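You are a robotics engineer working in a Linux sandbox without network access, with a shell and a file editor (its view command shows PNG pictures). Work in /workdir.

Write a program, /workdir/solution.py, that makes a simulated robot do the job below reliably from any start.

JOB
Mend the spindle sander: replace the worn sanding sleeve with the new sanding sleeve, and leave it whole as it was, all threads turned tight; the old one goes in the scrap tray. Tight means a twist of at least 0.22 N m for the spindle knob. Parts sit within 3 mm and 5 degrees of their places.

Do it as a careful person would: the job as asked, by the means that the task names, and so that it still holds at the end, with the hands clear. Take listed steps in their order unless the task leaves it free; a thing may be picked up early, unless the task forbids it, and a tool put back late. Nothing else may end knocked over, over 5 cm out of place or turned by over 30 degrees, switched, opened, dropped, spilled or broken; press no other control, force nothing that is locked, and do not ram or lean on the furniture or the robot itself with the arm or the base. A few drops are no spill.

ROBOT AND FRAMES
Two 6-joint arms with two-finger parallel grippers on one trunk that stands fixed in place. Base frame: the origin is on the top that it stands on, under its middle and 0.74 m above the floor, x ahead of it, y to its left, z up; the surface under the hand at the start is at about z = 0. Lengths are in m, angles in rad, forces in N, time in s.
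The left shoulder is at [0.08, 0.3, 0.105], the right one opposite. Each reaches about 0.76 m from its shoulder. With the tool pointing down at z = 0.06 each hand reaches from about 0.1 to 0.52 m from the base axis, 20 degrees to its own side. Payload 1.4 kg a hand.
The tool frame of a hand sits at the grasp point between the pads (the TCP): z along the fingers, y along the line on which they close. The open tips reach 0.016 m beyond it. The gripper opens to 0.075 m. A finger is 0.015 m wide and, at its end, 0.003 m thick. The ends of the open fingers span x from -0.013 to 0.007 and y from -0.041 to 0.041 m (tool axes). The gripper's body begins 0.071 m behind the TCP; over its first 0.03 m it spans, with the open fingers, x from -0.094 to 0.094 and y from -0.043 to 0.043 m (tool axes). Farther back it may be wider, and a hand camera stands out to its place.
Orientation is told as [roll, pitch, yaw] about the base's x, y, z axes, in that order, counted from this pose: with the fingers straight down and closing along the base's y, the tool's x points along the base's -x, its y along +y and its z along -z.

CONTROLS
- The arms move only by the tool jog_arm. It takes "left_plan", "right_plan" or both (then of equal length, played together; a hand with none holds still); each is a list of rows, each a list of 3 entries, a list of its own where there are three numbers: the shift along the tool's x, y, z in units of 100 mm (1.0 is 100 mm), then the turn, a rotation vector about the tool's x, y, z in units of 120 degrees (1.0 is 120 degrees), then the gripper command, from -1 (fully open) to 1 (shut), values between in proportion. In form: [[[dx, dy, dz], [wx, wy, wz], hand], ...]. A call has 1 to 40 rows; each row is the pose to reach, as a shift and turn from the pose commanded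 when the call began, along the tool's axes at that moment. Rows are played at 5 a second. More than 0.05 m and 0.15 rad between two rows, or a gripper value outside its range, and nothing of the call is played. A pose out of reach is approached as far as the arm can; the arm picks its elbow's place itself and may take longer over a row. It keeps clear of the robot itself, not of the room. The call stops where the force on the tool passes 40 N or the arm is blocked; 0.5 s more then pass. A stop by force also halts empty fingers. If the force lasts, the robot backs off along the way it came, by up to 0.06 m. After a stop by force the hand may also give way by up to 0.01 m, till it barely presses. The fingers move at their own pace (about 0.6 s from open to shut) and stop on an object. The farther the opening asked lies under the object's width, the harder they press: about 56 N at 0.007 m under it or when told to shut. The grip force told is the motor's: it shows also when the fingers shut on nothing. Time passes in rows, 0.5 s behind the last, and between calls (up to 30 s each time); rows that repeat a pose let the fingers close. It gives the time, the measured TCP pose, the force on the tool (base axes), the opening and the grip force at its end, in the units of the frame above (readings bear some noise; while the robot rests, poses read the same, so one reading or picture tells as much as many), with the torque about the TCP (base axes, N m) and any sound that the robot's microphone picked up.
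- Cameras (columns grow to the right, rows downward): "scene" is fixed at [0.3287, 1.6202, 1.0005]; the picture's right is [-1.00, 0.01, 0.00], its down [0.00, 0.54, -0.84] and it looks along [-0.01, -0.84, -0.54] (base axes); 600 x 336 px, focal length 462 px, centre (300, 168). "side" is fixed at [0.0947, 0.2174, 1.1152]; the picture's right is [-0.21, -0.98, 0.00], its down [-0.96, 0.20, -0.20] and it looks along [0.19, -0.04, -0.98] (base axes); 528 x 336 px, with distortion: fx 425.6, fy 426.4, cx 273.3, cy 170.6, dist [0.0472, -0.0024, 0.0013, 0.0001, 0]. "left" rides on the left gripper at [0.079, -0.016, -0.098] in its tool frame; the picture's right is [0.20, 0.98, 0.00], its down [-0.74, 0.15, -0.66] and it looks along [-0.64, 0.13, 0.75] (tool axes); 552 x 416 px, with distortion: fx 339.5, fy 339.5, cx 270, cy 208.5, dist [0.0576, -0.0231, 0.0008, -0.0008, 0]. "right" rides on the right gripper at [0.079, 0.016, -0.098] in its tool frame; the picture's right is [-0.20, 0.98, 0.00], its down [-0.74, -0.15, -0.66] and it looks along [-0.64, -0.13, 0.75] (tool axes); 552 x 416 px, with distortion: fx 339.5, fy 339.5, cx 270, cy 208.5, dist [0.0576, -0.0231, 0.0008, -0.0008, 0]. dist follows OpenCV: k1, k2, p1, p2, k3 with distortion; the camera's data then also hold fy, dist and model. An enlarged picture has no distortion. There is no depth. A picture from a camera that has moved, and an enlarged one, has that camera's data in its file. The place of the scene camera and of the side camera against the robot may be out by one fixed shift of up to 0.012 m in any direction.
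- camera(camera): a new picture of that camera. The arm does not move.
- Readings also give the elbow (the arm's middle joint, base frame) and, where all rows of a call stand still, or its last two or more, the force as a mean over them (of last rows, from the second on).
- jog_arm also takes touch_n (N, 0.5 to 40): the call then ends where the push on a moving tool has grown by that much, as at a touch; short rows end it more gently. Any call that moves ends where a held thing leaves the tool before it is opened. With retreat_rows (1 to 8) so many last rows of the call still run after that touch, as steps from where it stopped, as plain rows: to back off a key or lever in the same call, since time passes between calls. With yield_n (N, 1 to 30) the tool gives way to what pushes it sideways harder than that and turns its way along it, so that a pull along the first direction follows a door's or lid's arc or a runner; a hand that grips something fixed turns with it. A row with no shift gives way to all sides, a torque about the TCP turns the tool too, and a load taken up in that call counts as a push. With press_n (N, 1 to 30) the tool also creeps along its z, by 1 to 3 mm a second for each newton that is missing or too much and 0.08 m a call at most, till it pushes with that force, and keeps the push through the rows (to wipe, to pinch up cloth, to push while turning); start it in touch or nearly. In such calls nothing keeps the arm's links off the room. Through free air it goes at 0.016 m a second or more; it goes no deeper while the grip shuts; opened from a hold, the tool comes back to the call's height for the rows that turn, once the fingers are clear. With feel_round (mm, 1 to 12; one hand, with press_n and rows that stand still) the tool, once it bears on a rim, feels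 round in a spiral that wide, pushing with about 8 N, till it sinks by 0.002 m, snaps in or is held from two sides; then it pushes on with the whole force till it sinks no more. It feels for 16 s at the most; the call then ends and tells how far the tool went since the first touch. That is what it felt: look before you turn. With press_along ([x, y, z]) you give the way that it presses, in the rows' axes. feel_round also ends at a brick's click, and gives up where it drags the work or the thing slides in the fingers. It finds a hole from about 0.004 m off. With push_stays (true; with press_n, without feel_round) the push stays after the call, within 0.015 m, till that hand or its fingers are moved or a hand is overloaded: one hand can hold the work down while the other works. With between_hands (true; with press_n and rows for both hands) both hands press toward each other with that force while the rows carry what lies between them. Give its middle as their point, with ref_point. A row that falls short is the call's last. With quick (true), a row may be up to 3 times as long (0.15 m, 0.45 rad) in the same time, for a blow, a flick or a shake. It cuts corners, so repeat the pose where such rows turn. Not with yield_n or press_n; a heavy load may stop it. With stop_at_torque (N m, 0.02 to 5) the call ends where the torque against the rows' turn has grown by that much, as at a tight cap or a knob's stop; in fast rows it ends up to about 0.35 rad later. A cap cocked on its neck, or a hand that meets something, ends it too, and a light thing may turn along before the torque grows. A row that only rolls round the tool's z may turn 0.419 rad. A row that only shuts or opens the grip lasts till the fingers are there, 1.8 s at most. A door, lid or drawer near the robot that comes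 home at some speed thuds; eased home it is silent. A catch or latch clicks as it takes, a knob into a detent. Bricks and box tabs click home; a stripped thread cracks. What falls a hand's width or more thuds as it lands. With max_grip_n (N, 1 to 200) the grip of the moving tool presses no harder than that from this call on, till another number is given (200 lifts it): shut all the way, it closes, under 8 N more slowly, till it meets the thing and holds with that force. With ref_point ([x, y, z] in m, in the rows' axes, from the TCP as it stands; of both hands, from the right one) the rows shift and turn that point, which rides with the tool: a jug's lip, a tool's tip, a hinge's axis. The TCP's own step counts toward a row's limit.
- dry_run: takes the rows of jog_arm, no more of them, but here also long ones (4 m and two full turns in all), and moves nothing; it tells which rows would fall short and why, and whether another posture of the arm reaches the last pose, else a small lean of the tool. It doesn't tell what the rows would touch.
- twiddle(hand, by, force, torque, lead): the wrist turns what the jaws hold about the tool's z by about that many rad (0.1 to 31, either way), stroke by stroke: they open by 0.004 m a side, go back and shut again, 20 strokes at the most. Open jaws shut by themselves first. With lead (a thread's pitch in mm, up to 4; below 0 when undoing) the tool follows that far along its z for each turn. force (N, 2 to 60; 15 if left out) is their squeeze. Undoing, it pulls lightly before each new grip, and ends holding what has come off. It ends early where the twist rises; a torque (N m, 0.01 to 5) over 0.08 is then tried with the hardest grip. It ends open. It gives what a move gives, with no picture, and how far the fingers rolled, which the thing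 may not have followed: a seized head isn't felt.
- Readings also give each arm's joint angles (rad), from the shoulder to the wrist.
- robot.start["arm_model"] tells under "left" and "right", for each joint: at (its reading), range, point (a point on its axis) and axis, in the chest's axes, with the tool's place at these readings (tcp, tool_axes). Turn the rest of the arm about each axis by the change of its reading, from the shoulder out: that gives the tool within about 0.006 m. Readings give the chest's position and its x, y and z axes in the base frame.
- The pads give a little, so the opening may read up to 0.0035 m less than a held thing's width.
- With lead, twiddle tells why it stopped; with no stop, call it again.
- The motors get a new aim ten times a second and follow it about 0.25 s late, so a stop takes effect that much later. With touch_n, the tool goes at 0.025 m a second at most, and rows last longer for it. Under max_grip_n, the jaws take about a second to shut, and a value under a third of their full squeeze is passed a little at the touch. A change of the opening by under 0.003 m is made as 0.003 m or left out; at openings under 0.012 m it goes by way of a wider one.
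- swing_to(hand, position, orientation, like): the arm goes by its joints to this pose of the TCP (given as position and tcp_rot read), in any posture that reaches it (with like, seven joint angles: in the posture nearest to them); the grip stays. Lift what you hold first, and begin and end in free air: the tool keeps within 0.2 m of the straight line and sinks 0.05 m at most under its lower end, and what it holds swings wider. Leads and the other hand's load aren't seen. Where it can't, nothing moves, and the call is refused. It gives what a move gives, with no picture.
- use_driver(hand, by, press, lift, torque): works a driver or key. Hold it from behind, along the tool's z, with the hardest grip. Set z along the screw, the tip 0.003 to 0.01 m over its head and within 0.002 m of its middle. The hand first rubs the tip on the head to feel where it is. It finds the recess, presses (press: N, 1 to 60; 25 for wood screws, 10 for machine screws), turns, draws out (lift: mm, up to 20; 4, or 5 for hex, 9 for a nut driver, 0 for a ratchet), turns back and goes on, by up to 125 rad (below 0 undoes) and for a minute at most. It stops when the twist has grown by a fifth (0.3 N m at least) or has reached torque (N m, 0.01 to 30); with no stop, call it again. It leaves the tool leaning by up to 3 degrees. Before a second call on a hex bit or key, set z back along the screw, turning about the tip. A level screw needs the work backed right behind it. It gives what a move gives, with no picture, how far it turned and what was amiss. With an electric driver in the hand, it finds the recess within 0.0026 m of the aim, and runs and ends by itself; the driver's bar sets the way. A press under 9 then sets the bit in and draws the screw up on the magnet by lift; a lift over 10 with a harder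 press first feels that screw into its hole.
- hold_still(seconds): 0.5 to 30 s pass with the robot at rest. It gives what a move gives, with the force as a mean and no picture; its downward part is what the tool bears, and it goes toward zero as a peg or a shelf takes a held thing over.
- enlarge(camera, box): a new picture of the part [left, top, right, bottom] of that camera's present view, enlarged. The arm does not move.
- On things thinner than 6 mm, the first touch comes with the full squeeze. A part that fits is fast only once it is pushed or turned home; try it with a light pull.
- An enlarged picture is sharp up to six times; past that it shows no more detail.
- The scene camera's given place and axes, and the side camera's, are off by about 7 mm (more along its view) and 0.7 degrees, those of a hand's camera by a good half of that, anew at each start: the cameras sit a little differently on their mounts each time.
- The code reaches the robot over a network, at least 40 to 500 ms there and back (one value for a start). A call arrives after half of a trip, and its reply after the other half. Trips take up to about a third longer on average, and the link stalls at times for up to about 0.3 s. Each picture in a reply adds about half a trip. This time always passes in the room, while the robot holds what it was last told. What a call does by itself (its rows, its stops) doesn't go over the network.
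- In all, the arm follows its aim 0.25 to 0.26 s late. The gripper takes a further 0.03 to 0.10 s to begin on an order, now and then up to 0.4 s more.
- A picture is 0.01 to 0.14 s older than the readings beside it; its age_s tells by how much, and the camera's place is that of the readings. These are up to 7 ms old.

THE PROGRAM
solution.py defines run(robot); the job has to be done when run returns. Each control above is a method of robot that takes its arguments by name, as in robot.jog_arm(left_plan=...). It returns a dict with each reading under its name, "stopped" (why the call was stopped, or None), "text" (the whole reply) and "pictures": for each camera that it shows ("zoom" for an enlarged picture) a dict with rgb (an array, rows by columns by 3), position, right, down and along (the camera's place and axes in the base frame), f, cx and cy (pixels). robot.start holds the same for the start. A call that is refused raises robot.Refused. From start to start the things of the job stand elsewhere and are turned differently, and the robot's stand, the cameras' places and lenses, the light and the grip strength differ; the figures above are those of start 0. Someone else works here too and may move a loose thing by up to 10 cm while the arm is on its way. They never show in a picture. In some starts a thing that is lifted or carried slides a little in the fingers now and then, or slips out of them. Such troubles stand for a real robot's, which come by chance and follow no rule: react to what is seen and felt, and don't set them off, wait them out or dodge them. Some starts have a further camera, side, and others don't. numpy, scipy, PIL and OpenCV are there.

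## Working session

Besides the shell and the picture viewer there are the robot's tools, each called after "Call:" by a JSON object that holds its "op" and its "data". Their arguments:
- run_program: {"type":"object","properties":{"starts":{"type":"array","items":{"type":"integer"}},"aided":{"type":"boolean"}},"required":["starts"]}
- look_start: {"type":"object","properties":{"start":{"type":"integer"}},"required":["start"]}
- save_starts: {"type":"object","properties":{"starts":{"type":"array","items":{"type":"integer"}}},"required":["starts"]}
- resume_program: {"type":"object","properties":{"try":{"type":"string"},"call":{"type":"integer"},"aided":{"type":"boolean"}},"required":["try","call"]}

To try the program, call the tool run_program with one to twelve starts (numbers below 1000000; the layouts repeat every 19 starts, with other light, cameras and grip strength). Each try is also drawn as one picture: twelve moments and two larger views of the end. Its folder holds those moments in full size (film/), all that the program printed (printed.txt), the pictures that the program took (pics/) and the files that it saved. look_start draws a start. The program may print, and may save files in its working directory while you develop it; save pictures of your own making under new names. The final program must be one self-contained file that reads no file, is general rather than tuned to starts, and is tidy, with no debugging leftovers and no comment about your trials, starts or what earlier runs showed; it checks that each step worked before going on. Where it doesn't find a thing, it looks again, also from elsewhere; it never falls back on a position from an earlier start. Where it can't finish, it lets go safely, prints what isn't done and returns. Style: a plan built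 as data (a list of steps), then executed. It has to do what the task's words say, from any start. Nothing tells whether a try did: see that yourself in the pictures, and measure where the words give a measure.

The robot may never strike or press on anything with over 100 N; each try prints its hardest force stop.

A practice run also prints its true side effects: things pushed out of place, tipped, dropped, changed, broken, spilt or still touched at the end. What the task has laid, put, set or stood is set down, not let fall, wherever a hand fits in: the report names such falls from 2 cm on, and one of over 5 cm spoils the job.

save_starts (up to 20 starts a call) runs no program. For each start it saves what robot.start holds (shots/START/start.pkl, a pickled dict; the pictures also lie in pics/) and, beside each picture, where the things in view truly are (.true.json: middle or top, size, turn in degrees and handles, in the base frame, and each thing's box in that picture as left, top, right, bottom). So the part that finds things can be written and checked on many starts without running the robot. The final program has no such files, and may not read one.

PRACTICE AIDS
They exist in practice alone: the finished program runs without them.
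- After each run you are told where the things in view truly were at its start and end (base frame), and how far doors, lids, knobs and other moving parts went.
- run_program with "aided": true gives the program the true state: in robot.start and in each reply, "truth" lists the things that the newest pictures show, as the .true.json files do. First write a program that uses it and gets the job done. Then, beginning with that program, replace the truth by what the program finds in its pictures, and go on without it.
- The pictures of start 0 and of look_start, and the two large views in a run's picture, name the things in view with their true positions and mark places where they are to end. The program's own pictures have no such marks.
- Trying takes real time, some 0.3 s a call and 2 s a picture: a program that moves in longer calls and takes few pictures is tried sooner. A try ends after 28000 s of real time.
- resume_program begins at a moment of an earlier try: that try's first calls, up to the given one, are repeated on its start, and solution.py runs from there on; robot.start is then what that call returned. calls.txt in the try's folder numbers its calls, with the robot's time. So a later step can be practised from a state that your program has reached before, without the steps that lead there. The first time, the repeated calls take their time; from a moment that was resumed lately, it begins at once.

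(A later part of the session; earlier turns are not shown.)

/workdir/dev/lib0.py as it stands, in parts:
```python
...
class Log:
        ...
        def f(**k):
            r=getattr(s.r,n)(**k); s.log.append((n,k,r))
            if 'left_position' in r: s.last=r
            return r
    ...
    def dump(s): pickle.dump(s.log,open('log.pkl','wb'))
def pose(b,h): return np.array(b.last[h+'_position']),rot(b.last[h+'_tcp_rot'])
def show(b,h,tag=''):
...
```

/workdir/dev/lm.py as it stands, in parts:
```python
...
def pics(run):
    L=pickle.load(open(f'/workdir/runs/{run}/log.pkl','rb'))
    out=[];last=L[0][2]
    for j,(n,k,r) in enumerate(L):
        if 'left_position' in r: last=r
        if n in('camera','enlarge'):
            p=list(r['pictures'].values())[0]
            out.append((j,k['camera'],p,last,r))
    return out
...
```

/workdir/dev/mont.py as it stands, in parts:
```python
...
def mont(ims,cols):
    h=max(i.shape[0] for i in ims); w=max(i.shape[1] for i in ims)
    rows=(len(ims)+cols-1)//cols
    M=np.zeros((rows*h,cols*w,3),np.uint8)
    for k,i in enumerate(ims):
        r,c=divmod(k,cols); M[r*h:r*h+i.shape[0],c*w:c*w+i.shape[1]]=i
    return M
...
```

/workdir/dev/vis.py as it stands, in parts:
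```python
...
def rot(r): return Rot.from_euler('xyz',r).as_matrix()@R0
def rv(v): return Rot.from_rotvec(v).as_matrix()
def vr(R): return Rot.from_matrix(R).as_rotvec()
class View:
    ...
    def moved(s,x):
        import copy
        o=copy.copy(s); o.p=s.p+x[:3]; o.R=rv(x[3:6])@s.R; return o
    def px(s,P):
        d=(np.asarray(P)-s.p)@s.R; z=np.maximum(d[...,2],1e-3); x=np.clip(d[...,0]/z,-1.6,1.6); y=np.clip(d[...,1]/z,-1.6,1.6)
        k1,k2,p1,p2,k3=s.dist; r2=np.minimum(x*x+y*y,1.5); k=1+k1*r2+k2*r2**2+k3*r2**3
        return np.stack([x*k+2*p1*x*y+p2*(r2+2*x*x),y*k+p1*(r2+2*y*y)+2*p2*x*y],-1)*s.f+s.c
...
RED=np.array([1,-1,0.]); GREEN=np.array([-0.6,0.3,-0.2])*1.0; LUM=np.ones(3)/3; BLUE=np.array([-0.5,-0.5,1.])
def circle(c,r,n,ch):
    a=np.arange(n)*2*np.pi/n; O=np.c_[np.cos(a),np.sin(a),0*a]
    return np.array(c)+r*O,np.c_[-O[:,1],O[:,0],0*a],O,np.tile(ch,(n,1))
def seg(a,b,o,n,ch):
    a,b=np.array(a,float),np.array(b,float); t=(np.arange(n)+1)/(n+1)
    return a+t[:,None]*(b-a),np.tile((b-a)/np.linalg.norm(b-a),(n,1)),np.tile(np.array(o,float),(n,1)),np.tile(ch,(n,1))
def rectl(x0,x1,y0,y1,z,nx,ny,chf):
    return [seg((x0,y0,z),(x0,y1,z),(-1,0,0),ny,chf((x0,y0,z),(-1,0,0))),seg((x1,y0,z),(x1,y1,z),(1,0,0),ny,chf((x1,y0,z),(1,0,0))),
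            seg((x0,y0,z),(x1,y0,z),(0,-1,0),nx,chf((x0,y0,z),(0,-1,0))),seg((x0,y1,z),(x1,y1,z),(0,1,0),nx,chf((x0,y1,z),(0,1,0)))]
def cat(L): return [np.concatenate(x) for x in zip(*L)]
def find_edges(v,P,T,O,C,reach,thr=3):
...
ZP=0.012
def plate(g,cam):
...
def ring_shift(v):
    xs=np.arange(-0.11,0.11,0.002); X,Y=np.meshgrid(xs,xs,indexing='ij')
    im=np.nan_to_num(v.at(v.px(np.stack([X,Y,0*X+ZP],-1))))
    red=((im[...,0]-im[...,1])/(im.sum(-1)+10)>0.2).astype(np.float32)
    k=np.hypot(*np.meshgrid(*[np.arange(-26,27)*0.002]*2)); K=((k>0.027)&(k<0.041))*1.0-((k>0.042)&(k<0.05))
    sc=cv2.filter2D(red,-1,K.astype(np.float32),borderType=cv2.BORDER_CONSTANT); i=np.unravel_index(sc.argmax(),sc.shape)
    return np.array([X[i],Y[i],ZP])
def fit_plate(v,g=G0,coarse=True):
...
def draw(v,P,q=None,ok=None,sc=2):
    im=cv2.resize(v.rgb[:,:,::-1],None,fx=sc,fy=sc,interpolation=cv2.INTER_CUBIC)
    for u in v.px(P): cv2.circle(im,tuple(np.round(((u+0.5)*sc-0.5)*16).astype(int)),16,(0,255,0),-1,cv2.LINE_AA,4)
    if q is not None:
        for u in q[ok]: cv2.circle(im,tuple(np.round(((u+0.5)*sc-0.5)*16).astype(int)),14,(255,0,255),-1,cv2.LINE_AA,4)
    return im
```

View /workdir/dev/v.png

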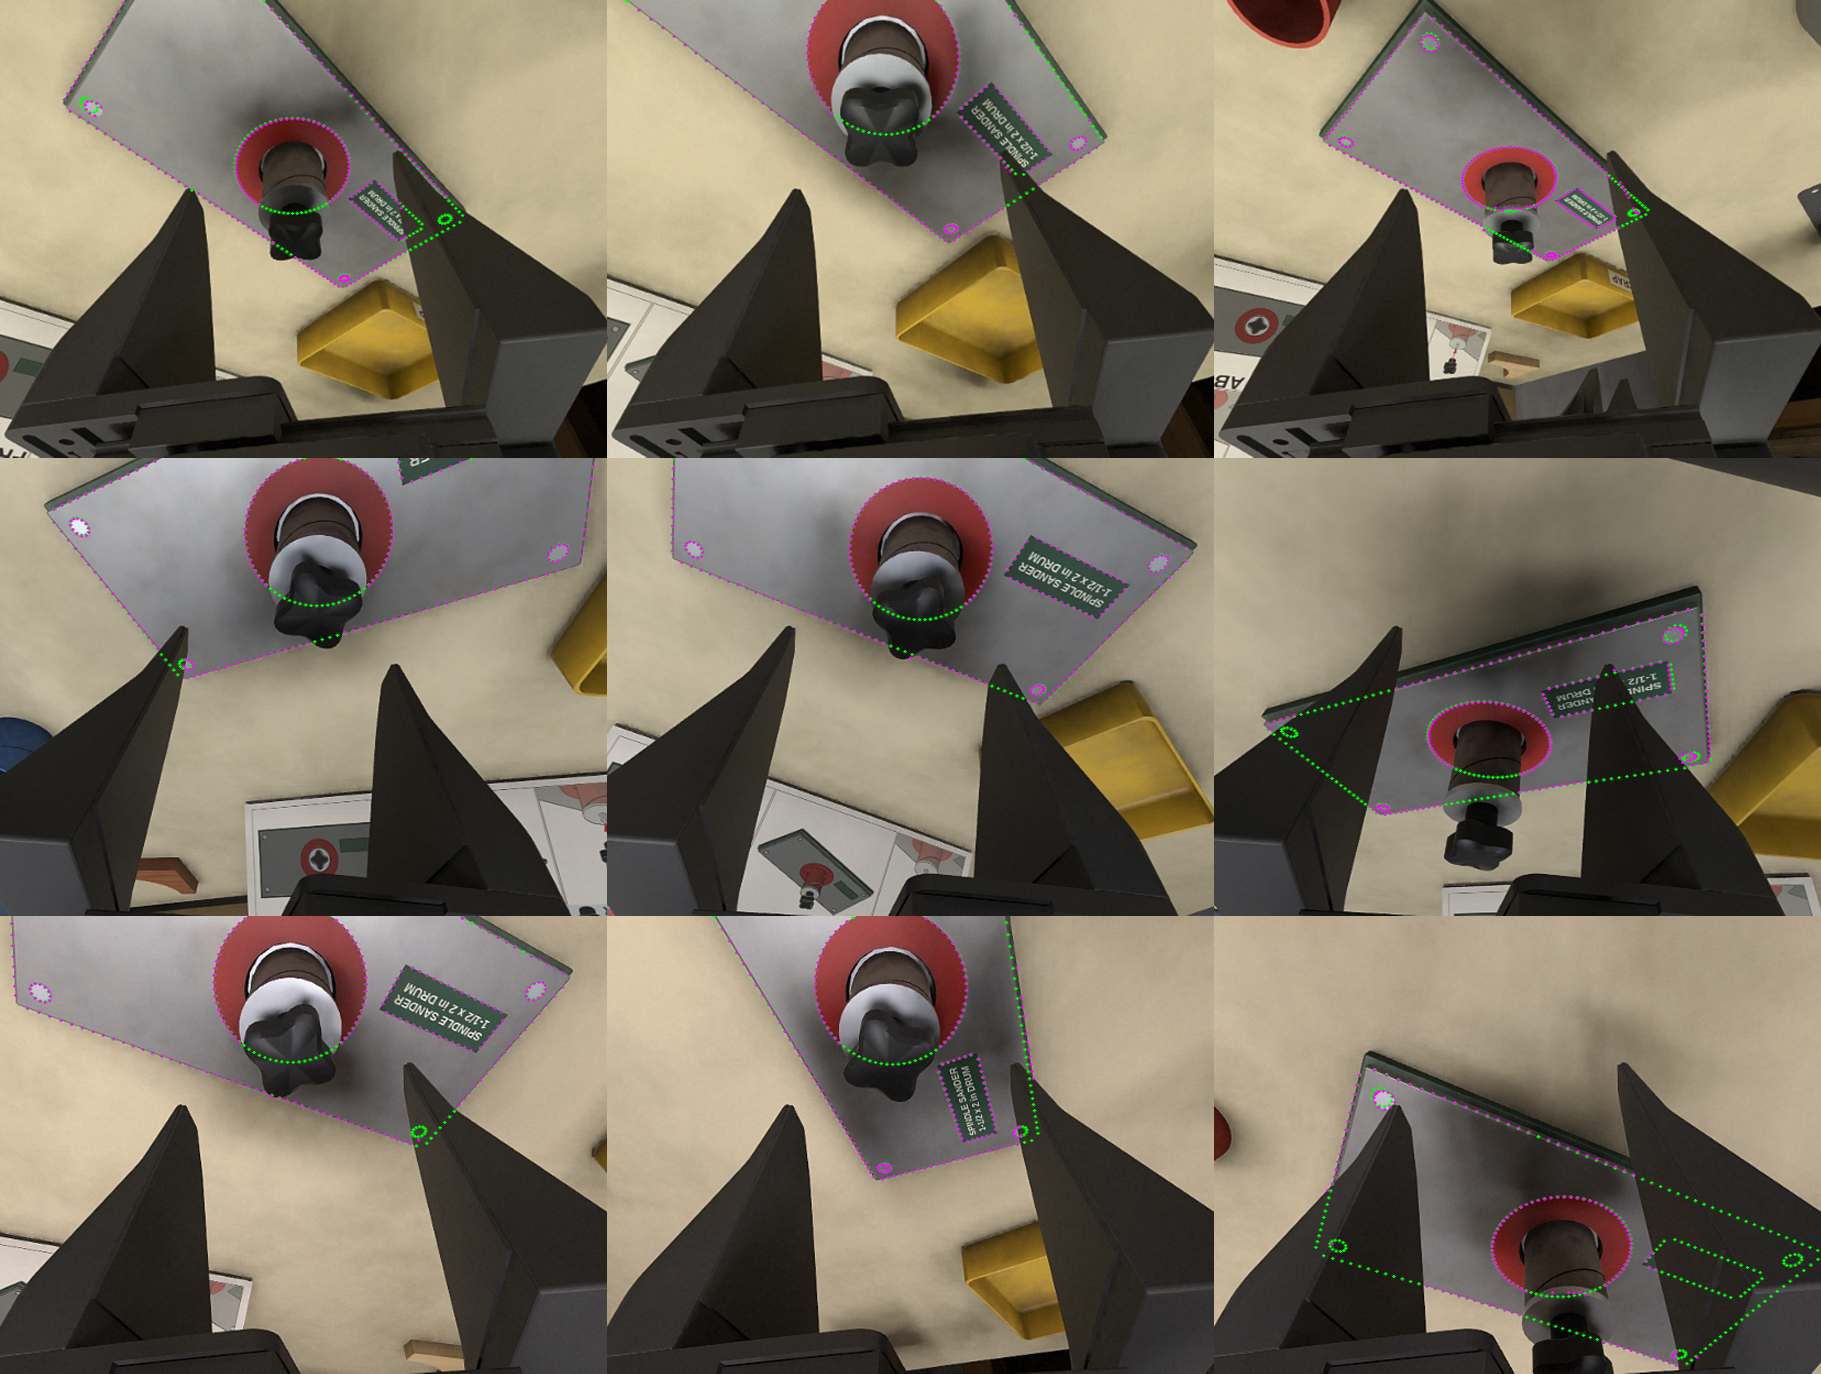

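```bash
cd /workdir/dev; cat > ba2.py <<'E'
from vis import *; from lm import *
import copy
g,D=pickle.load(open('ba.pkl','rb'))
keys=[k for k in g if k!='sy']; g['sy']=0.123
def gn(F,x,eps,c,its=6):
    for _ in range(its):
        r=F(x); J=np.stack([(F(x+e*np.eye(len(x))[i])-r)/e for i,e in enumerate(eps)],1); w=1/(1+(r/c)**2)
        x=x-np.linalg.lstsq(J*np.sqrt(w)[:,None],r*np.sqrt(w),rcond=None)[0]
    return x,F(x)
runs=sorted({d[0] for d in D}); fs=np.zeros((3,3))
def lens(v,l):
    v=copy.copy(v); v.f=v.f*(1+l[0]); v.c=v.c+l[1:]*100; return v
for it in range(4):
    for d in D:
        v,(q,n,ok,res)=fit_plate(d[6],g,False); d[6:]=[v,q,n,ok,res]
    good=[d for d in D if (abs(d[10])<0.6).sum()>105 and (abs(d[10])<0.6).mean()>0.7]
    nk=len(keys); dl=np.zeros((3,3))
    for inner in range(5):
        H=np.zeros((nk+9,nk+9)); B=np.zeros(nk+9); st=[]; allr=[]
        P=plate(g,np.zeros(3))[0]; dP=[plate({**g,k:g[k]+1e-5},np.zeros(3))[0] for k in keys]
        for d in good:
            ok=d[9].copy(); near=np.all(plate(g,d[6].p)[3]==LUM*0.5,1); ok&=~near
            ri=runs.index(d[0]); v=lens(d[6],dl[ri]); f=lambda v,P:np.sum((v.px(P[ok])-d[7][ok])*d[8][ok],1)
            r=f(v,P); w=1/np.sqrt(1+(r/0.3)**2); allr.append(r)
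            A=np.zeros((len(r),nk+9)); A[:,:nk]=np.stack([(f(v,p)-r)/1e-5 for p in dP],1)
            if it==3: A[:,nk+3*ri:nk+3*ri+3]=np.stack([(f(lens(v,e*1e-5),P)-r)/1e-5 for e in np.eye(3)],1)
            C=np.stack([(f(v.moved(e*1e-6),P)-r)/1e-6 for e in np.eye(6)],1)
            A*=w[:,None];C*=w[:,None];r=r*w; Ci=np.linalg.pinv(C); A2=A-C@(Ci@A); r2=r-C@(Ci@r)
            H+=A2.T@A2; B+=A2.T@r2; st.append((Ci,A,r))
        dx=-np.linalg.solve(H+1e-3*np.eye(nk+9),B)
        for k,e in zip(keys,dx): g[k]+=e
        dl+=dx[nk:].reshape(3,3)
        for d,(Ci,A,r) in zip(good,st):
            if it<3 or True: d[6]=d[6].moved(-Ci@(r+A@dx))
    print(len(good),{k:round(float(v),5) for k,v in g.items()},np.median(abs(np.concatenate(allr))),dl.ravel())
    if it==2: pickle.dump((g,D),open('ba2.pkl','wb'))
g,D=pickle.load(open('ba2.pkl','rb'))
for d in D:
    run,j,c,v0,l,S,v=d[:7]
    Rt=rot(l[c+'_tcp_rot']); pt=np.array(l[c+'_position'])-S
    dR=v.R@v0.R.T; ptrue=v.p+dR@(pt-v0.p)
    print(run[4:],j,np.round(l[c+'_joint angles'],2),'dp',np.round((ptrue-pt)*1e3,1),'dr',np.round(np.degrees(vr(dR)),2),(abs(d[10])<0.6).sum(),len(d[10]))
E
time python3 ba2.py
```

```text
95 {'R': 0.04149, 'hx': 0.06541, 'hy': 0.13465, 'sx': 0.05357, 'sy': 0.123, 'sr': 0.00476, 'lx0': -0.03757, 'lx1': -0.0119, 'ly0': 0.04957, 'ly1': 0.11886} 0.09263161546116849 [0. 0. 0. 0. 0. 0. 0. 0. 0.]
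91 {'R': 0.0415, 'hx': 0.06538, 'hy': 0.13465, 'sx': 0.05358, 'sy': 0.123, 'sr': 0.00477, 'lx0': -0.0376, 'lx1': -0.01192, 'ly0': 0.04957, 'ly1': 0.11887} 0.08393423789337784 [0. 0. 0. 0. 0. 0. 0. 0. 0.]
90 {'R': 0.0415, 'hx': 0.06538, 'hy': 0.13464, 'sx': 0.05358, 'sy': 0.123, 'sr': 0.00477, 'lx0': -0.0376, 'lx1': -0.01192, 'ly0': 0.04957, 'ly1': 0.11887} 0.08196786180588225 [0. 0. 0. 0. 0. 0. 0. 0. 0.]
90 {'R': 0.04149, 'hx': 0.06535, 'hy': 0.13463, 'sx': 0.05357, 'sy': 0.123, 'sr': 0.00477, 'lx0': -0.03761, 'lx1': -0.01194, 'ly0': 0.04956, 'ly1': 0.11885} 0.08263726438636505 [-0.0115  0.0014 -0.0171 -0.006  -0.0024 -0.0109 -0.0033 -0.0004 -0.0038]
start8 3 [ 0.89  0.12  0.    1.61  1.42  1.56 -0.01] dp [-4.1 14.  -7.7] dr [ 2.91 -2.4   5.34] 143 212
start8 5 [0.9  0.27 0.   1.42 1.45 1.58 0.  ] dp [-2.4 11.2 -2.2] dr [ 2.7  -0.89  5.14] 184 220
start8 7 [0.9  0.43 0.   1.26 1.45 1.57 0.  ] dp [-3.1 11.2 -2. ] dr [ 2.64 -0.9   5.34] 163 170
start8 9 [0.91 0.47 0.   1.21 1.47 1.57 0.  ] dp [-2.8 11.1 -2.4] dr [ 2.64 -0.76  5.27] 154 158
start8 11 [0.9  0.44 0.   1.24 1.46 1.57 0.  ] dp [-3.  11.6 -2.3] dr [ 2.72 -0.86  5.37] 162 167
start8 13 [0.9  0.42 0.   1.28 1.45 1.57 0.  ] dp [-2.4 10.6 -2.3] dr [ 2.68 -0.84  5.23] 164 168
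start8 15 [0.9  0.43 0.   1.25 1.45 1.57 0.  ] dp [-2.2 10.7 -2. ] dr [ 2.68 -0.85  5.2 ] 157 163
start8 17 [0.91 0.44 0.   1.25 1.45 1.57 0.01] dp [-1.9 10.5 -2. ] dr [ 2.68 -0.8   5.16] 157 162
start8 19 [0.91 0.44 0.   1.25 1.45 1.57 0.  ] dp [-3.3 11.5 -2.2] dr [ 2.69 -0.84  5.37] 156 162
start8 21 [ 0.89  0.44  0.    1.25  1.46  1.57 -0.01] dp [-2.8 11.4 -1.9] dr [ 2.72 -0.83  5.34] 157 161
start8 23 [ 0.89  0.44  0.    1.25  1.46  1.57 -0.01] dp [-2.  10.3 -2.3] dr [ 2.72 -0.82  5.16] 159 161
start8 25 [ 0.9   0.44  0.    1.23  1.48  1.57 -0.  ] dp [-2.  10.6 -2.2] dr [ 2.73 -0.84  5.16] 159 164
start8 27 [0.9  0.44 0.   1.24 1.46 1.57 0.  ] dp [-2.1 10.8 -2.1] dr [ 2.67 -0.82  5.2 ] 159 163
start8 29 [0.9  0.44 0.   1.28 1.43 1.57 0.  ] dp [-2.1 10.5 -2.1] dr [ 2.67 -0.79  5.18] 158 165
start8 31 [0.9  0.43 0.   1.26 1.44 1.57 0.  ] dp [-2.2 10.7 -2.2] dr [ 2.67 -0.81  5.21] 160 165
start8 33 [ 0.94  0.42  0.    1.27  1.45  1.57 -0.35] dp [-2.1 11.9 -2.1] dr [ 2.61 -0.52  5.16] 139 142
start8 35 [ 0.99  0.39  0.    1.32  1.44  1.57 -0.71] dp [-2.9 13.2 -6.3] dr [ 3.35 -0.7   5.34] 117 175
start8 37 [ 1.03  0.29  0.    1.45  1.4   1.58 -1.27] dp [-6.  14.1 -1.5] dr [ 2.28 -1.22  5.01] 152 164
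start8 39 [ 0.99  0.38  0.    1.33  1.43  1.57 -0.72] dp [-4.4 14.3 -6.2] dr [ 3.34 -0.8   5.7 ] 113 170
start8 41 [0.9  0.44 0.   1.24 1.46 1.57 0.  ] dp [-3.2 11.2 -2.3] dr [ 2.65 -0.86  5.39] 160 166
start8 43 [0.86 0.43 0.   1.27 1.44 1.57 0.35] dp [-3.5 10.5 -1.9] dr [ 2.86 -0.97  5.41] 178 194
start8 45 [0.82 0.39 0.   1.31 1.44 1.57 0.72] dp [-3.9  9.  -1.2] dr [ 2.99 -1.32  5.39] 196 196
start8 47 [0.78 0.29 0.   1.45 1.4  1.57 1.28] dp [-5.8  8.2  0.2] dr [ 3.16 -1.74  5.43] 152 160
start8 49 [0.81 0.38 0.   1.33 1.42 1.57 0.72] dp [-2.8  8.  -1.1] dr [ 2.99 -1.4   5.12] 171 176
start8 51 [0.91 0.44 0.   1.24 1.46 1.57 0.  ] dp [-1.9 10.6 -2.1] dr [ 2.71 -0.8   5.13] 159 166
start8 53 [ 0.9   0.06  0.    1.62  1.26  1.57 -0.  ] dp [-3.3 10.   0.1] dr [ 2.03 -1.8   5.46] 178 210
start8 55 [ 0.9  -0.29  0.    1.77  1.25  1.57 -0.01] dp [-5.4 10.5  1.6] dr [ 1.29 -2.75  5.51] 168 195
start8 57 [ 0.91 -0.37  0.    1.81  1.4   1.58 -0.  ] dp [-4.9 12.   0.9] dr [ 1.71 -2.21  5.43] 218 248
start8 59 [ 0.9  -0.33  0.    1.94  1.34  1.58  0.01] dp [-4.9 12.1 -0.5] dr [ 2.07 -1.97  5.57] 214 269
start8 61 [ 0.9  -0.16  0.    1.99  1.31  1.57  0.01] dp [-3.6 12.2 -2.3] dr [ 2.8  -1.12  5.32] 187 240
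start8 63 [ 0.91 -0.02  0.    2.02  1.14  1.57  0.  ] dp [-0.8 15.6 -7. ] dr [ 2.8  -2.12  5.46] 125 210
start8 65 [0.9  0.   0.   2.13 1.01 1.57 0.  ] dp [-1.6 11.  -1.1] dr [ 2.76 -0.68  5.58] 134 217
start8 67 [0.9  0.17 0.   1.89 1.29 1.58 0.  ] dp [ -0.5  15.2 -10.5] dr [ 4.04 -1.72  5.22] 113 174
start8 69 [ 0.89 -0.02  0.    1.88  1.3   1.57 -0.  ] dp [-2.  15.8 -9. ] dr [ 2.95 -2.44  5.36] 139 220
start8 71 [ 1.12  0.16  0.    1.61  1.37  1.57 -0.  ] dp [-4.2 12.8 -3.3] dr [ 2.64 -0.53  5.22] 172 202
start8 73 [1.32 0.26 0.   1.49 1.4  1.57 0.  ] dp [-6.4 13.9 -4.4] dr [ 2.13 -0.04  5.2 ] 106 144
start8 75 [1.12 0.18 0.   1.59 1.37 1.58 0.  ] dp [-4.9 12.8 -3.4] dr [ 2.55 -0.39  5.35] 158 199
start8 77 [0.68 0.17 0.   1.6  1.37 1.57 0.  ] dp [-1.4  9.7 -1.9] dr [ 2.88 -1.59  5.37] 163 190
start8 79 [ 0.48  0.26  0.    1.5   1.39  1.57 -0.  ] dp [ 2.5  7.6 -2. ] dr [ 2.88 -0.77  5.36] 107 112
start8 81 [ 0.68  0.19  0.    1.59  1.37  1.56 -0.  ] dp [ 0.2  8.8 -8.3] dr [ 4.41 -2.45  6.26] 125 188
start7 3 [ 0.56 -0.21  0.    1.92  1.44  1.56 -0.01] dp [-4.9 -4.2 -9.3] dr [-4.3  -2.48 -0.97] 188 266
start7 5 [ 0.57 -0.07  0.    1.8   1.42  1.57  0.01] dp [-5.5 -4.4 -7.6] dr [-3.97 -2.08 -0.79] 206 241
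start7 7 [0.58 0.08 0.   1.7  1.36 1.58 0.01] dp [-5.7 -4.2 -6.3] dr [-3.68 -1.8  -0.65] 161 174
start7 9 [ 0.57  0.1   0.    1.68  1.36  1.57 -0.  ] dp [-5.3 -4.2 -5.9] dr [-3.63 -1.88 -0.69] 145 158
start7 11 [ 0.57  0.09  0.    1.7   1.36  1.57 -0.  ] dp [-5.1 -4.4 -6. ] dr [-3.68 -1.78 -0.71] 155 168
start7 13 [ 0.57  0.06  0.    1.72  1.36  1.57 -0.  ] dp [-5.4 -4.5 -6. ] dr [-3.67 -1.87 -0.76] 169 187
start7 15 [ 0.57  0.07  0.    1.71  1.36  1.57 -0.  ] dp [-5.3 -4.4 -6. ] dr [-3.71 -1.89 -0.77] 167 183
start7 17 [ 0.56  0.08  0.    1.7   1.36  1.58 -0.01] dp [-5.4 -4.4 -6. ] dr [-3.72 -1.87 -0.76] 158 178
start7 19 [ 0.56  0.08  0.    1.7   1.36  1.57 -0.  ] dp [-5.  -3.8 -6.1] dr [-3.62 -1.88 -0.57] 157 176
start7 21 [0.59 0.08 0.   1.7  1.36 1.57 0.02] dp [-5.1 -4.  -6. ] dr [-3.7  -1.72 -0.55] 164 183
start7 23 [0.58 0.08 0.   1.7  1.36 1.57 0.01] dp [-5.6 -4.6 -6. ] dr [-3.6  -1.78 -0.76] 157 169
start7 25 [ 0.57  0.08  0.    1.69  1.38  1.57 -0.  ] dp [-5.4 -4.5 -6. ] dr [-3.75 -1.85 -0.73] 161 176
start7 27 [ 0.57  0.08  0.    1.69  1.36  1.57 -0.  ] dp [-5.2 -4.3 -5.9] dr [-3.69 -1.83 -0.68] 156 170
start7 29 [0.57 0.08 0.   1.72 1.34 1.57 0.  ] dp [-5.3 -4.5 -6.1] dr [-3.67 -1.81 -0.68] 166 182
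start7 31 [0.57 0.08 0.   1.71 1.36 1.57 0.  ] dp [-5.2 -4.6 -6.2] dr [-3.69 -1.85 -0.66] 164 177
start7 33 [0.51 0.07 0.   1.71 1.36 1.57 0.34] dp [-6.2 -4.9 -5.1] dr [-3.47 -1.95 -0.8 ] 198 200
start7 35 [0.46 0.04 0.   1.74 1.36 1.57 0.69] dp [-6.7 -5.6 -4.5] dr [-3.28 -2.08 -0.76] 201 222
start7 37 [ 0.41 -0.05  0.    1.83  1.35  1.57  1.24] dp [-6.5 -7.7 -2.8] dr [-3.18 -2.16 -0.78] 188 191
start7 39 [0.45 0.04 0.   1.75 1.36 1.57 0.69] dp [-6.2 -5.  -4.3] dr [-3.28 -2.12 -0.42] 197 223
start7 41 [ 0.57  0.08  0.    1.7   1.36  1.57 -0.  ] dp [-4.9 -3.8 -6.1] dr [-3.68 -1.81 -0.48] 159 175
start7 43 [ 0.63  0.08  0.    1.71  1.36  1.57 -0.34] dp [  0.5  -8.1 -11.9] dr [-4.09 -1.18 -0.44] 98 127
start7 45 [ 0.68  0.04  0.    1.75  1.35  1.57 -0.69] dp [ -0.7  -9.4 -10.7] dr [-4.   -0.98 -0.52] 97 120
start7 47 [ 0.74 -0.04  0.    1.83  1.36  1.57 -1.23] dp [ -4.1 -10.1 -10.5] dr [-4.6  -1.34 -0.43] 100 131
start7 49 [ 0.69  0.03  0.    1.75  1.36  1.57 -0.69] dp [ -1.  -10.2 -11. ] dr [-4.01 -1.08 -0.78] 98 118
start7 51 [0.57 0.08 0.   1.7  1.36 1.57 0.  ] dp [-5.5 -4.8 -5.9] dr [-3.67 -1.83 -0.8 ] 165 183
start7 53 [ 0.57 -0.27  0.    1.91  1.31  1.57 -0.  ] dp [-5.  -4.8 -3.9] dr [-3.48 -1.95 -0.99] 171 204
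start7 55 [ 0.58 -0.6   0.    1.94  1.4   1.57  0.  ] dp [-5.7 -5.4 -2.4] dr [-3.21 -2.07 -1.35] 170 189
start7 57 [ 0.57 -0.65  0.    1.94  1.52  1.57  0.  ] dp [-6.1 -5.8 -2.9] dr [-3.4  -2.24 -1.17] 203 258
start7 59 [ 0.57 -0.65  0.    2.1   1.5   1.57  0.  ] dp [-5.8 -6.  -4.5] dr [-3.75 -2.34 -0.99] 192 273
start7 61 [ 0.58 -0.51  0.    2.22  1.43  1.57  0.  ] dp [ -0.1  -5.8 -13.7] dr [-4.34 -2.69 -1.05] 137 213
start7 63 [ 0.57 -0.39  0.    2.31  1.21  1.57  0.  ] dp [-1.2 -6.1 -9.5] dr [-4.08 -2.18 -1.01] 129 212
start7 65 [ 0.57 -0.39  0.    2.31  1.21  1.57  0.  ] dp [-1.2 -5.8 -9.2] dr [-4.17 -2.08 -1.08] 124 214
start7 67 [ 0.57 -0.17  0.    2.22  1.3   1.57 -0.01] dp [ -1.9  -6.  -12. ] dr [-4.36 -2.68 -0.66] 116 191
start7 69 [ 0.57 -0.37  0.    2.14  1.37  1.57 -0.  ] dp [ -1.5  -5.  -11. ] dr [-4.51 -2.2  -0.94] 151 256
start7 71 [ 0.25 -0.15  0.    1.92  1.37  1.57  0.  ] dp [ -4.1  -4.4 -10.7] dr [-3.25 -4.5  -1.03] 166 229
start7 73 [-0.02 -0.05  0.    1.84  1.35  1.57  0.  ] dp [ -6.2  -4.3 -13. ] dr [-1.77 -6.73 -0.36] 83 96
start7 75 [ 0.24 -0.14  0.    1.92  1.36  1.57 -0.01] dp [-3.  -2.8 -5.8] dr [-2.98 -3.02 -0.57] 177 189
start7 77 [ 0.9  -0.15  0.    1.93  1.37  1.57  0.  ] dp [-8.  -6.5 -6.7] dr [-3.84 -0.69 -0.83] 155 198
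start7 79 [ 1.15 -0.04  0.    1.83  1.37  1.57  0.  ] dp [-7.8 -7.3 -7.1] dr [-3.67  0.59 -0.08] 91 122
start7 81 [ 0.9  -0.14  0.    1.92  1.36  1.57  0.01] dp [-8.  -6.5 -6.3] dr [-3.87 -0.62 -0.71] 155 194
start6 3 [ 0.66 -0.14  0.    1.86  1.42  1.57 -0.01] dp [  5.9   4.8 -13.2] dr [ 1.26 -0.11 -2.91] 166 243
start6 5 [ 0.66 -0.01  0.    1.74  1.42  1.57 -0.  ] dp [  4.5   3.6 -11.7] dr [ 1.51 -0.09 -2.7 ] 196 232
start6 7 [ 0.67  0.14  0.    1.62  1.37  1.57 -0.  ] dp [  4.7   3.5 -10.2] dr [ 1.    0.21 -2.97] 177 195
start6 9 [0.67 0.17 0.   1.61 1.37 1.57 0.  ] dp [  5.1   3.3 -10.2] dr [ 1.01  0.27 -3.02] 177 186
start6 11 [0.67 0.16 0.   1.62 1.37 1.57 0.  ] dp [  5.1   3.3 -10.3] dr [ 1.03  0.23 -3.04] 179 191
start6 13 [0.67 0.13 0.   1.65 1.37 1.57 0.  ] dp [  5.    3.3 -10.4] dr [ 1.06  0.22 -3.03] 192 209
start6 15 [ 0.66  0.14  0.    1.63  1.37  1.57 -0.  ] dp [  4.2   4.1 -10.2] dr [ 1.07  0.2  -2.84] 182 196
start6 17 [0.68 0.14 0.   1.63 1.36 1.57 0.02] dp [  5.    3.1 -10.2] dr [ 1.03  0.23 -3.07] 186 199
start6 19 [0.67 0.14 0.   1.63 1.36 1.57 0.01] dp [  4.6   3.7 -10.2] dr [ 1.04  0.25 -2.88] 185 196
start6 21 [ 0.65  0.15  0.    1.62  1.37  1.57 -0.02] dp [  4.4   4.3 -10.3] dr [ 1.12  0.17 -2.81] 179 190
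start6 23 [ 0.66  0.15  0.    1.62  1.37  1.57 -0.  ] dp [  5.4   3.  -10.3] dr [ 1.06  0.24 -3.07] 178 190
start6 25 [0.67 0.15 0.   1.61 1.38 1.57 0.  ] dp [  4.9   3.5 -10.4] dr [ 1.05  0.2  -2.96] 183 195
start6 27 [0.66 0.15 0.   1.62 1.36 1.57 0.  ] dp [ 5.   3.5 -9.9] dr [ 1.06  0.28 -2.98] 176 191
start6 29 [0.67 0.15 0.   1.65 1.35 1.57 0.  ] dp [  4.8   3.5 -10.2] dr [ 1.07  0.27 -3.01] 179 193
start6 31 [0.67 0.15 0.   1.63 1.36 1.57 0.  ] dp [  5.    3.5 -10.2] dr [ 1.07  0.21 -3.02] 178 191
start6 33 [ 0.72  0.15  0.    1.63  1.37  1.57 -0.35] dp [  2.8   4.9 -10.7] dr [ 1.08  0.49 -3.07] 167 174
start6 35 [ 0.77  0.11  0.    1.67  1.36  1.57 -0.69] dp [  0.1   4.9 -11.2] dr [ 1.08  1.05 -3.08] 151 154
start6 37 [ 0.82  0.02  0.    1.76  1.35  1.57 -1.24] dp [ -6.9   2.3 -15.3] dr [ 2.14  0.54 -3.5 ] 126 166
start6 39 [ 0.78  0.09  0.    1.68  1.36  1.57 -0.7 ] dp [ -0.7   6.1 -10.8] dr [ 1.06  0.99 -2.77] 161 161
start6 41 [0.67 0.15 0.   1.63 1.37 1.58 0.  ] dp [  4.5   4.2 -10.4] dr [ 1.03  0.17 -2.81] 183 193
start6 43 [0.61 0.14 0.   1.64 1.36 1.57 0.34] dp [  5.9   2.  -10.2] dr [ 0.9   0.02 -2.72] 169 173
start6 45 [0.56 0.1  0.   1.68 1.36 1.57 0.69] dp [ 7.1 -0.9 -9.7] dr [ 0.8  -0.01 -2.8 ] 154 163
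start6 47 [0.51 0.02 0.   1.76 1.36 1.57 1.25] dp [  8.2  -8.3 -14.4] dr [ 0.23  0.19 -2.94] 99 133
start6 49 [0.56 0.1  0.   1.68 1.36 1.57 0.7 ] dp [ 7.6 -2.1 -9.5] dr [ 0.8  -0.05 -3.09] 144 153
start6 51 [0.67 0.14 0.   1.63 1.37 1.57 0.  ] dp [  5.1   3.3 -10.1] dr [ 1.04  0.27 -3.03] 179 193
start6 53 [ 0.67 -0.21  0.    1.85  1.3   1.57  0.  ] dp [ 5.   4.1 -9.2] dr [ 1.35  0.52 -2.62] 179 221
start6 55 [ 0.66 -0.54  0.    1.91  1.37  1.57 -0.  ] dp [ 4.4  5.8 -8.3] dr [ 1.61  0.73 -2.05] 191 213
start6 57 [ 0.67 -0.61  0.    1.92  1.53  1.57  0.  ] dp [  7.    8.8 -15.5] dr [ 1.72 -0.12 -2.37] 173 264
start6 59 [ 0.67 -0.6   0.    2.08  1.46  1.57  0.  ] dp [  7.8   9.1 -15.4] dr [ 1.53 -0.22 -2.54] 150 239
start6 61 [ 0.66 -0.43  0.    2.18  1.39  1.57 -0.  ] dp [  8.5   7.7 -16. ] dr [ 1.4  -0.67 -2.65] 107 168
start6 63 [ 0.66 -0.31  0.    2.26  1.18  1.57  0.  ] dp [  9.1   5.7 -14.7] dr [ 1.35 -0.7  -2.75] 106 164
start6 65 [ 0.66 -0.29  0.    2.33  1.1   1.57  0.  ] dp [  8.5   4.9 -12.8] dr [ 1.52 -0.55 -2.29] 90 153
start6 67 [ 0.66 -0.1   0.    2.17  1.28  1.57 -0.  ] dp [  7.3   5.4 -15. ] dr [ 1.31 -1.07 -2.61] 90 151
start6 69 [ 0.67 -0.31  0.    2.11  1.35  1.57  0.  ] dp [  7.4   6.7 -14.6] dr [ 1.2  -0.24 -3.06] 115 185
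start6 71 [ 0.96 -0.09  0.    1.87  1.35  1.57  0.  ] dp [  3.6   4.6 -11.4] dr [ 0.66  0.26 -2.97] 172 215
start6 73 [ 1.21  0.    0.    1.78  1.36  1.57 -0.  ] dp [  2.3   4.4 -12.4] dr [ 0.22  0.32 -2.93] 121 154
start6 75 [ 0.97 -0.08  0.    1.86  1.36  1.57  0.  ] dp [  3.1   4.8 -11.3] dr [ 0.62  0.28 -2.83] 173 217
start6 77 [ 0.36 -0.09  0.    1.88  1.35  1.57 -0.01] dp [  5.    5.9 -13.1] dr [ 1.47 -1.37 -2.98] 120 173
start6 79 [0.12 0.01 0.   1.77 1.36 1.57 0.  ] dp [  5.2   5.7 -16.5] dr [ 1.98 -2.76 -2.68] 72 78
start6 81 [ 0.37 -0.08  0.    1.86  1.36  1.57  0.  ] dp [  4.4   5.5 -12.8] dr [ 1.38 -1.5  -3.11] 126 172
real	0m23.102s
user	0m21.748s
sys	0m1.441s
```

```bash
cd /workdir/dev; cat >> vis.py <<'E'

G1=dict(R=0.04195,hx=0.0661,hy=0.1361,sx=0.05417,sy=0.12435,sr=0.0048,lx0=-0.038,lx1=-0.01205,ly0=0.0501,ly1=0.1202,zp=0.014,zb=0.008,bo=0.002)
PALE=np.array([-1.,0,1.])
def plate(g,cam):
    z=g['zp']
    L=[circle((0,0,z),g['R'],72,RED)]
    L+=rectl(g['lx0'],g['lx1'],g['ly0'],g['ly1'],z,6,14,lambda p,o:np.array([-1.,0.5,0]))
    for o,t,h,w,n in (((1,0,0),(0,1,0),g['hx'],g['hy'],40),((-1,0,0),(0,1,0),g['hx'],g['hy'],40),((0,1,0),(1,0,0),g['hy'],g['hx'],20),((0,-1,0),(1,0,0),g['hy'],g['hx'],20)):
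        o,t=np.array(o),np.array(t)
        hh,zz=max(((h,z),(h+g['bo'],g['zb']),(h+g['bo'],0)),key=lambda e:(e[0]-cam@o)/(cam[2]-e[1]))
        c=hh*o+[0,0,zz]; L.append(seg(c-w*t,c+w*t,o,n,PALE))
    for a in(-1,1):
        for b in(-1,1): L.append(circle((a*g['sx'],b*g['sy'],z),g['sr'],12,LUM))
    return cat(L)
def gn(F,x,sig,c,its=3,pw=1.0):
    for _ in range(its):
        r=F(x); J=np.stack([(F(x+1e-4*s*e)-r)/1e-4 for s,e in zip(sig,np.eye(len(x)))],1); w=1/(1+(r/c)**2)**2
        H=J.T@(J*w[:,None])+pw*c*c*np.eye(len(x)); x=x-sig*np.linalg.solve(H,J.T@(w*r)+pw*c*c*x/sig)
    return x,F(x)
def fit_plate(v,g=G1,coarse=True):
    if coarse:
        c=ring_shift(v); a=c-v.p; b=np.array([0,0,ZP])-v.p; w=np.cross(a,b)/np.linalg.norm(a)/np.linalg.norm(b)
        v=v.moved(np.r_[0,0,0,w])
    sig=np.array([.02]*3+[.08]*3); best=None
    for turn in ((0,-0.06,0.06) if coarse else (0,)):
        x=np.r_[rv([0,0,turn])@v.p-v.p,0,0,turn]
        for reach in ((20,14,9,6,4,3) if coarse else (6,4,3)):
            M=plate(g,v.p+x[:3])
            q,n,ok,b=find_edges(v.moved(x),*M,reach)
            x,res=gn(lambda x:np.sum((v.moved(x).px(M[0][ok])-q[ok])*n[ok],1),x,sig,reach/3)
        sc=(abs(res)<0.6).sum()
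        if best is None or sc>best[0]: best=(sc,v.moved(x),(q,n,ok,res))
    return best[1:]
E
cat > ba3.py <<'E'
from vis import *; from lm import *
import copy
D=[]
for run,S in (('004_start8',(0.27,-0.035,0)),('004_start7',(0.27,0.165,0)),('004_start6',(0.27,-0.135,0))):
    for j,c,p,l,r in pics(run):
        v=View(p); v.p=v.p-S; D.append([run,j,c,v,l,np.array(S)])
g=dict(G1)
keys=[k for k in g if k!='sy']
for it in range(5):
    for d in D:
        v,(q,n,ok,res)=fit_plate(d[3] if it in(0,3) else d[6],g,it in(0,3)); d[6:]=[v,q,n,ok,res]
    good=[d for d in D if (abs(d[10])<0.6).sum()>80]
    nk=len(keys)
    for inner in range(4):
        H=np.zeros((nk,nk)); B=np.zeros(nk); st=[]; allr=[]
        for d in good:
            v=d[6]; P=plate(g,v.p)[0]; dP=[plate({**g,k:g[k]+1e-6},v.p)[0] for k in keys]
            ok=d[9]; f=lambda v,P:np.sum((v.px(P[ok])-d[7][ok])*d[8][ok],1)
            r=f(v,P); w=1/np.sqrt(1+(r/0.4)**2); allr.append(r)
            A=np.stack([(f(v,p)-r)/1e-6 for p in dP],1)
            C=np.stack([(f(v.moved(e*1e-6),P)-r)/1e-6 for e in np.eye(6)],1)
            A*=w[:,None];C*=w[:,None];r=r*w; Ci=np.linalg.pinv(C); A2=A-C@(Ci@A); r2=r-C@(Ci@r)
            H+=A2.T@A2; B+=A2.T@r2; st.append((Ci,A,r))
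        dx=-np.linalg.solve(H+1e3*np.eye(nk),B)
        for k,e in zip(keys,dx): g[k]+=e
        for d,(Ci,A,r) in zip(good,st): d[6]=d[6].moved(-Ci@(r+A@dx))
    print(len(good),{k:round(float(v),5) for k,v in g.items()},np.median(abs(np.concatenate(allr))))
pickle.dump((g,D),open('ba3.pkl','wb'))
print([(int((abs(d[10])<0.6).sum()),len(d[10])) for d in D])
cv2.imwrite('v.png',mont([draw(d[6],plate(g,d[6].p)[0],d[7],d[9],1.1) for d in D[::14]],3))
# scale from the fixed cameras
import json,glob
sc=[]
for i in range(19):
    if i==12: continue
    s=pickle.load(open(f'../shots/{i}/start.pkl','rb'))
    S=[t for f in glob.glob(f'../shots/{i}/pics/*.true.json') for t in json.load(open(f))['things'] if t['name']=='spindle knob'][0]['centre']; S=np.array(S)*[1,1,0]
    for c in('side','scene'):
        v=View(s['pictures'][c]); v.p=v.p-S; v0=v
        x=np.r_[-ring_shift(v)*[1,1,0],0,0,0]
        for reach in (4,3,2,2):
            M=plate(g,v.p); q,n,ok,b=find_edges(v.moved(x),*M,reach)
            x,res=gn(lambda x:np.sum((v.moved(x).px(M[0][ok])-q[ok])*n[ok],1),x,np.array([.03]*3+[.012]*3),reach/3)
        if (abs(res)<0.5).sum()>170: sc.append(np.linalg.norm(v0.p)/np.linalg.norm(v.moved(x).p))
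print(np.array(sc),np.mean(sc),np.std(sc)/len(sc)**.5)
E
time python3 ba3.py
```

```text
118 {'R': 0.04199, 'hx': 0.06589, 'hy': 0.13596, 'sx': 0.05413, 'sy': 0.12435, 'sr': 0.0048, 'lx0': -0.03805, 'lx1': -0.0121, 'ly0': 0.05012, 'ly1': 0.1201, 'zp': 0.01309, 'zb': 0.00554, 'bo': 0.00413} 0.08266684466624452
119 {'R': 0.04199, 'hx': 0.06589, 'hy': 0.13596, 'sx': 0.05413, 'sy': 0.12435, 'sr': 0.00482, 'lx0': -0.03806, 'lx1': -0.0121, 'ly0': 0.05012, 'ly1': 0.12011, 'zp': 0.01306, 'zb': 0.00543, 'bo': 0.00416} 0.07938376513442084
119 {'R': 0.04199, 'hx': 0.06588, 'hy': 0.13596, 'sx': 0.05413, 'sy': 0.12435, 'sr': 0.00483, 'lx0': -0.03806, 'lx1': -0.0121, 'ly0': 0.05012, 'ly1': 0.12011, 'zp': 0.01306, 'zb': 0.00543, 'bo': 0.00416} 0.07927349993921032
119 {'R': 0.04199, 'hx': 0.06589, 'hy': 0.13596, 'sx': 0.05413, 'sy': 0.12435, 'sr': 0.00483, 'lx0': -0.03806, 'lx1': -0.0121, 'ly0': 0.05012, 'ly1': 0.12011, 'zp': 0.01306, 'zb': 0.00543, 'bo': 0.00416} 0.07894481046172303
119 {'R': 0.04199, 'hx': 0.06589, 'hy': 0.13596, 'sx': 0.05413, 'sy': 0.12435, 'sr': 0.00483, 'lx0': -0.03806, 'lx1': -0.0121, 'ly0': 0.05012, 'ly1': 0.12011, 'zp': 0.01306, 'zb': 0.00543, 'bo': 0.00416} 0.07917491327843074
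[(197, 202), (196, 204), (167, 171), (159, 161), (168, 172), (169, 173), (162, 166), (164, 167), (164, 167), (163, 165), (163, 165), (165, 168), (164, 167), (166, 171), (161, 167), (149, 150), (160, 162), (158, 161), (158, 160), (164, 167), (175, 176), (183, 183), (160, 162), (159, 162), (164, 168), (187, 194), (175, 178), (220, 228), (224, 245), (209, 223), (199, 211), (174, 199), (160, 169), (199, 212), (186, 189), (131, 135), (181, 186), (198, 203), (98, 100), (199, 202), (244, 246), (217, 220), (158, 158), (139, 141), (150, 150), (167, 169), (164, 165), (154, 159), (152, 156), (163, 166), (152, 152), (157, 158), (150, 151), (162, 164), (160, 160), (185, 187), (204, 205), (185, 186), (198, 203), (158, 160), (135, 136), (115, 115), (116, 121), (117, 121), (163, 166), (184, 186), (176, 177), (235, 244), (250, 261), (192, 205), (194, 205), (192, 205), (167, 180), (230, 242), (195, 196), (95, 96), (184, 186), (181, 182), (109, 112), (178, 179), (213, 221), (205, 209), (174, 177), (172, 173), (173, 176), (188, 193), (178, 180), (178, 181), (177, 179), (175, 175), (174, 176), (178, 178), (174, 178), (174, 179), (173, 175), (166, 168), (159, 160), (152, 156), (166, 169), (177, 180), (158, 160), (147, 150), (133, 133), (137, 140), (175, 177), (199, 202), (201, 202), (234, 250), (205, 229), (149, 162), (148, 164), (131, 144), (131, 144), (161, 177), (196, 198), (143, 143), (198, 199), (156, 158), (74, 74), (155, 158)]
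[0.9978 0.9868 0.9975 1.0036 0.9957 0.9839 0.9984 0.9861 0.9843 1.0007 1.0033 0.993  1.0002 1.005  0.9956 0.9978 1.0079 1.0088 0.998  1.0041 1.0022 1.0074 0.9934 1.0057 1.0002 1.0036 0.9861 1.0006
 0.9849 1.0074 0.99   1.0004 1.0068] 0.9981082189523252 0.0013010562954084523
real	0m32.481s
user	0m31.855s
sys	0m0.799s
```

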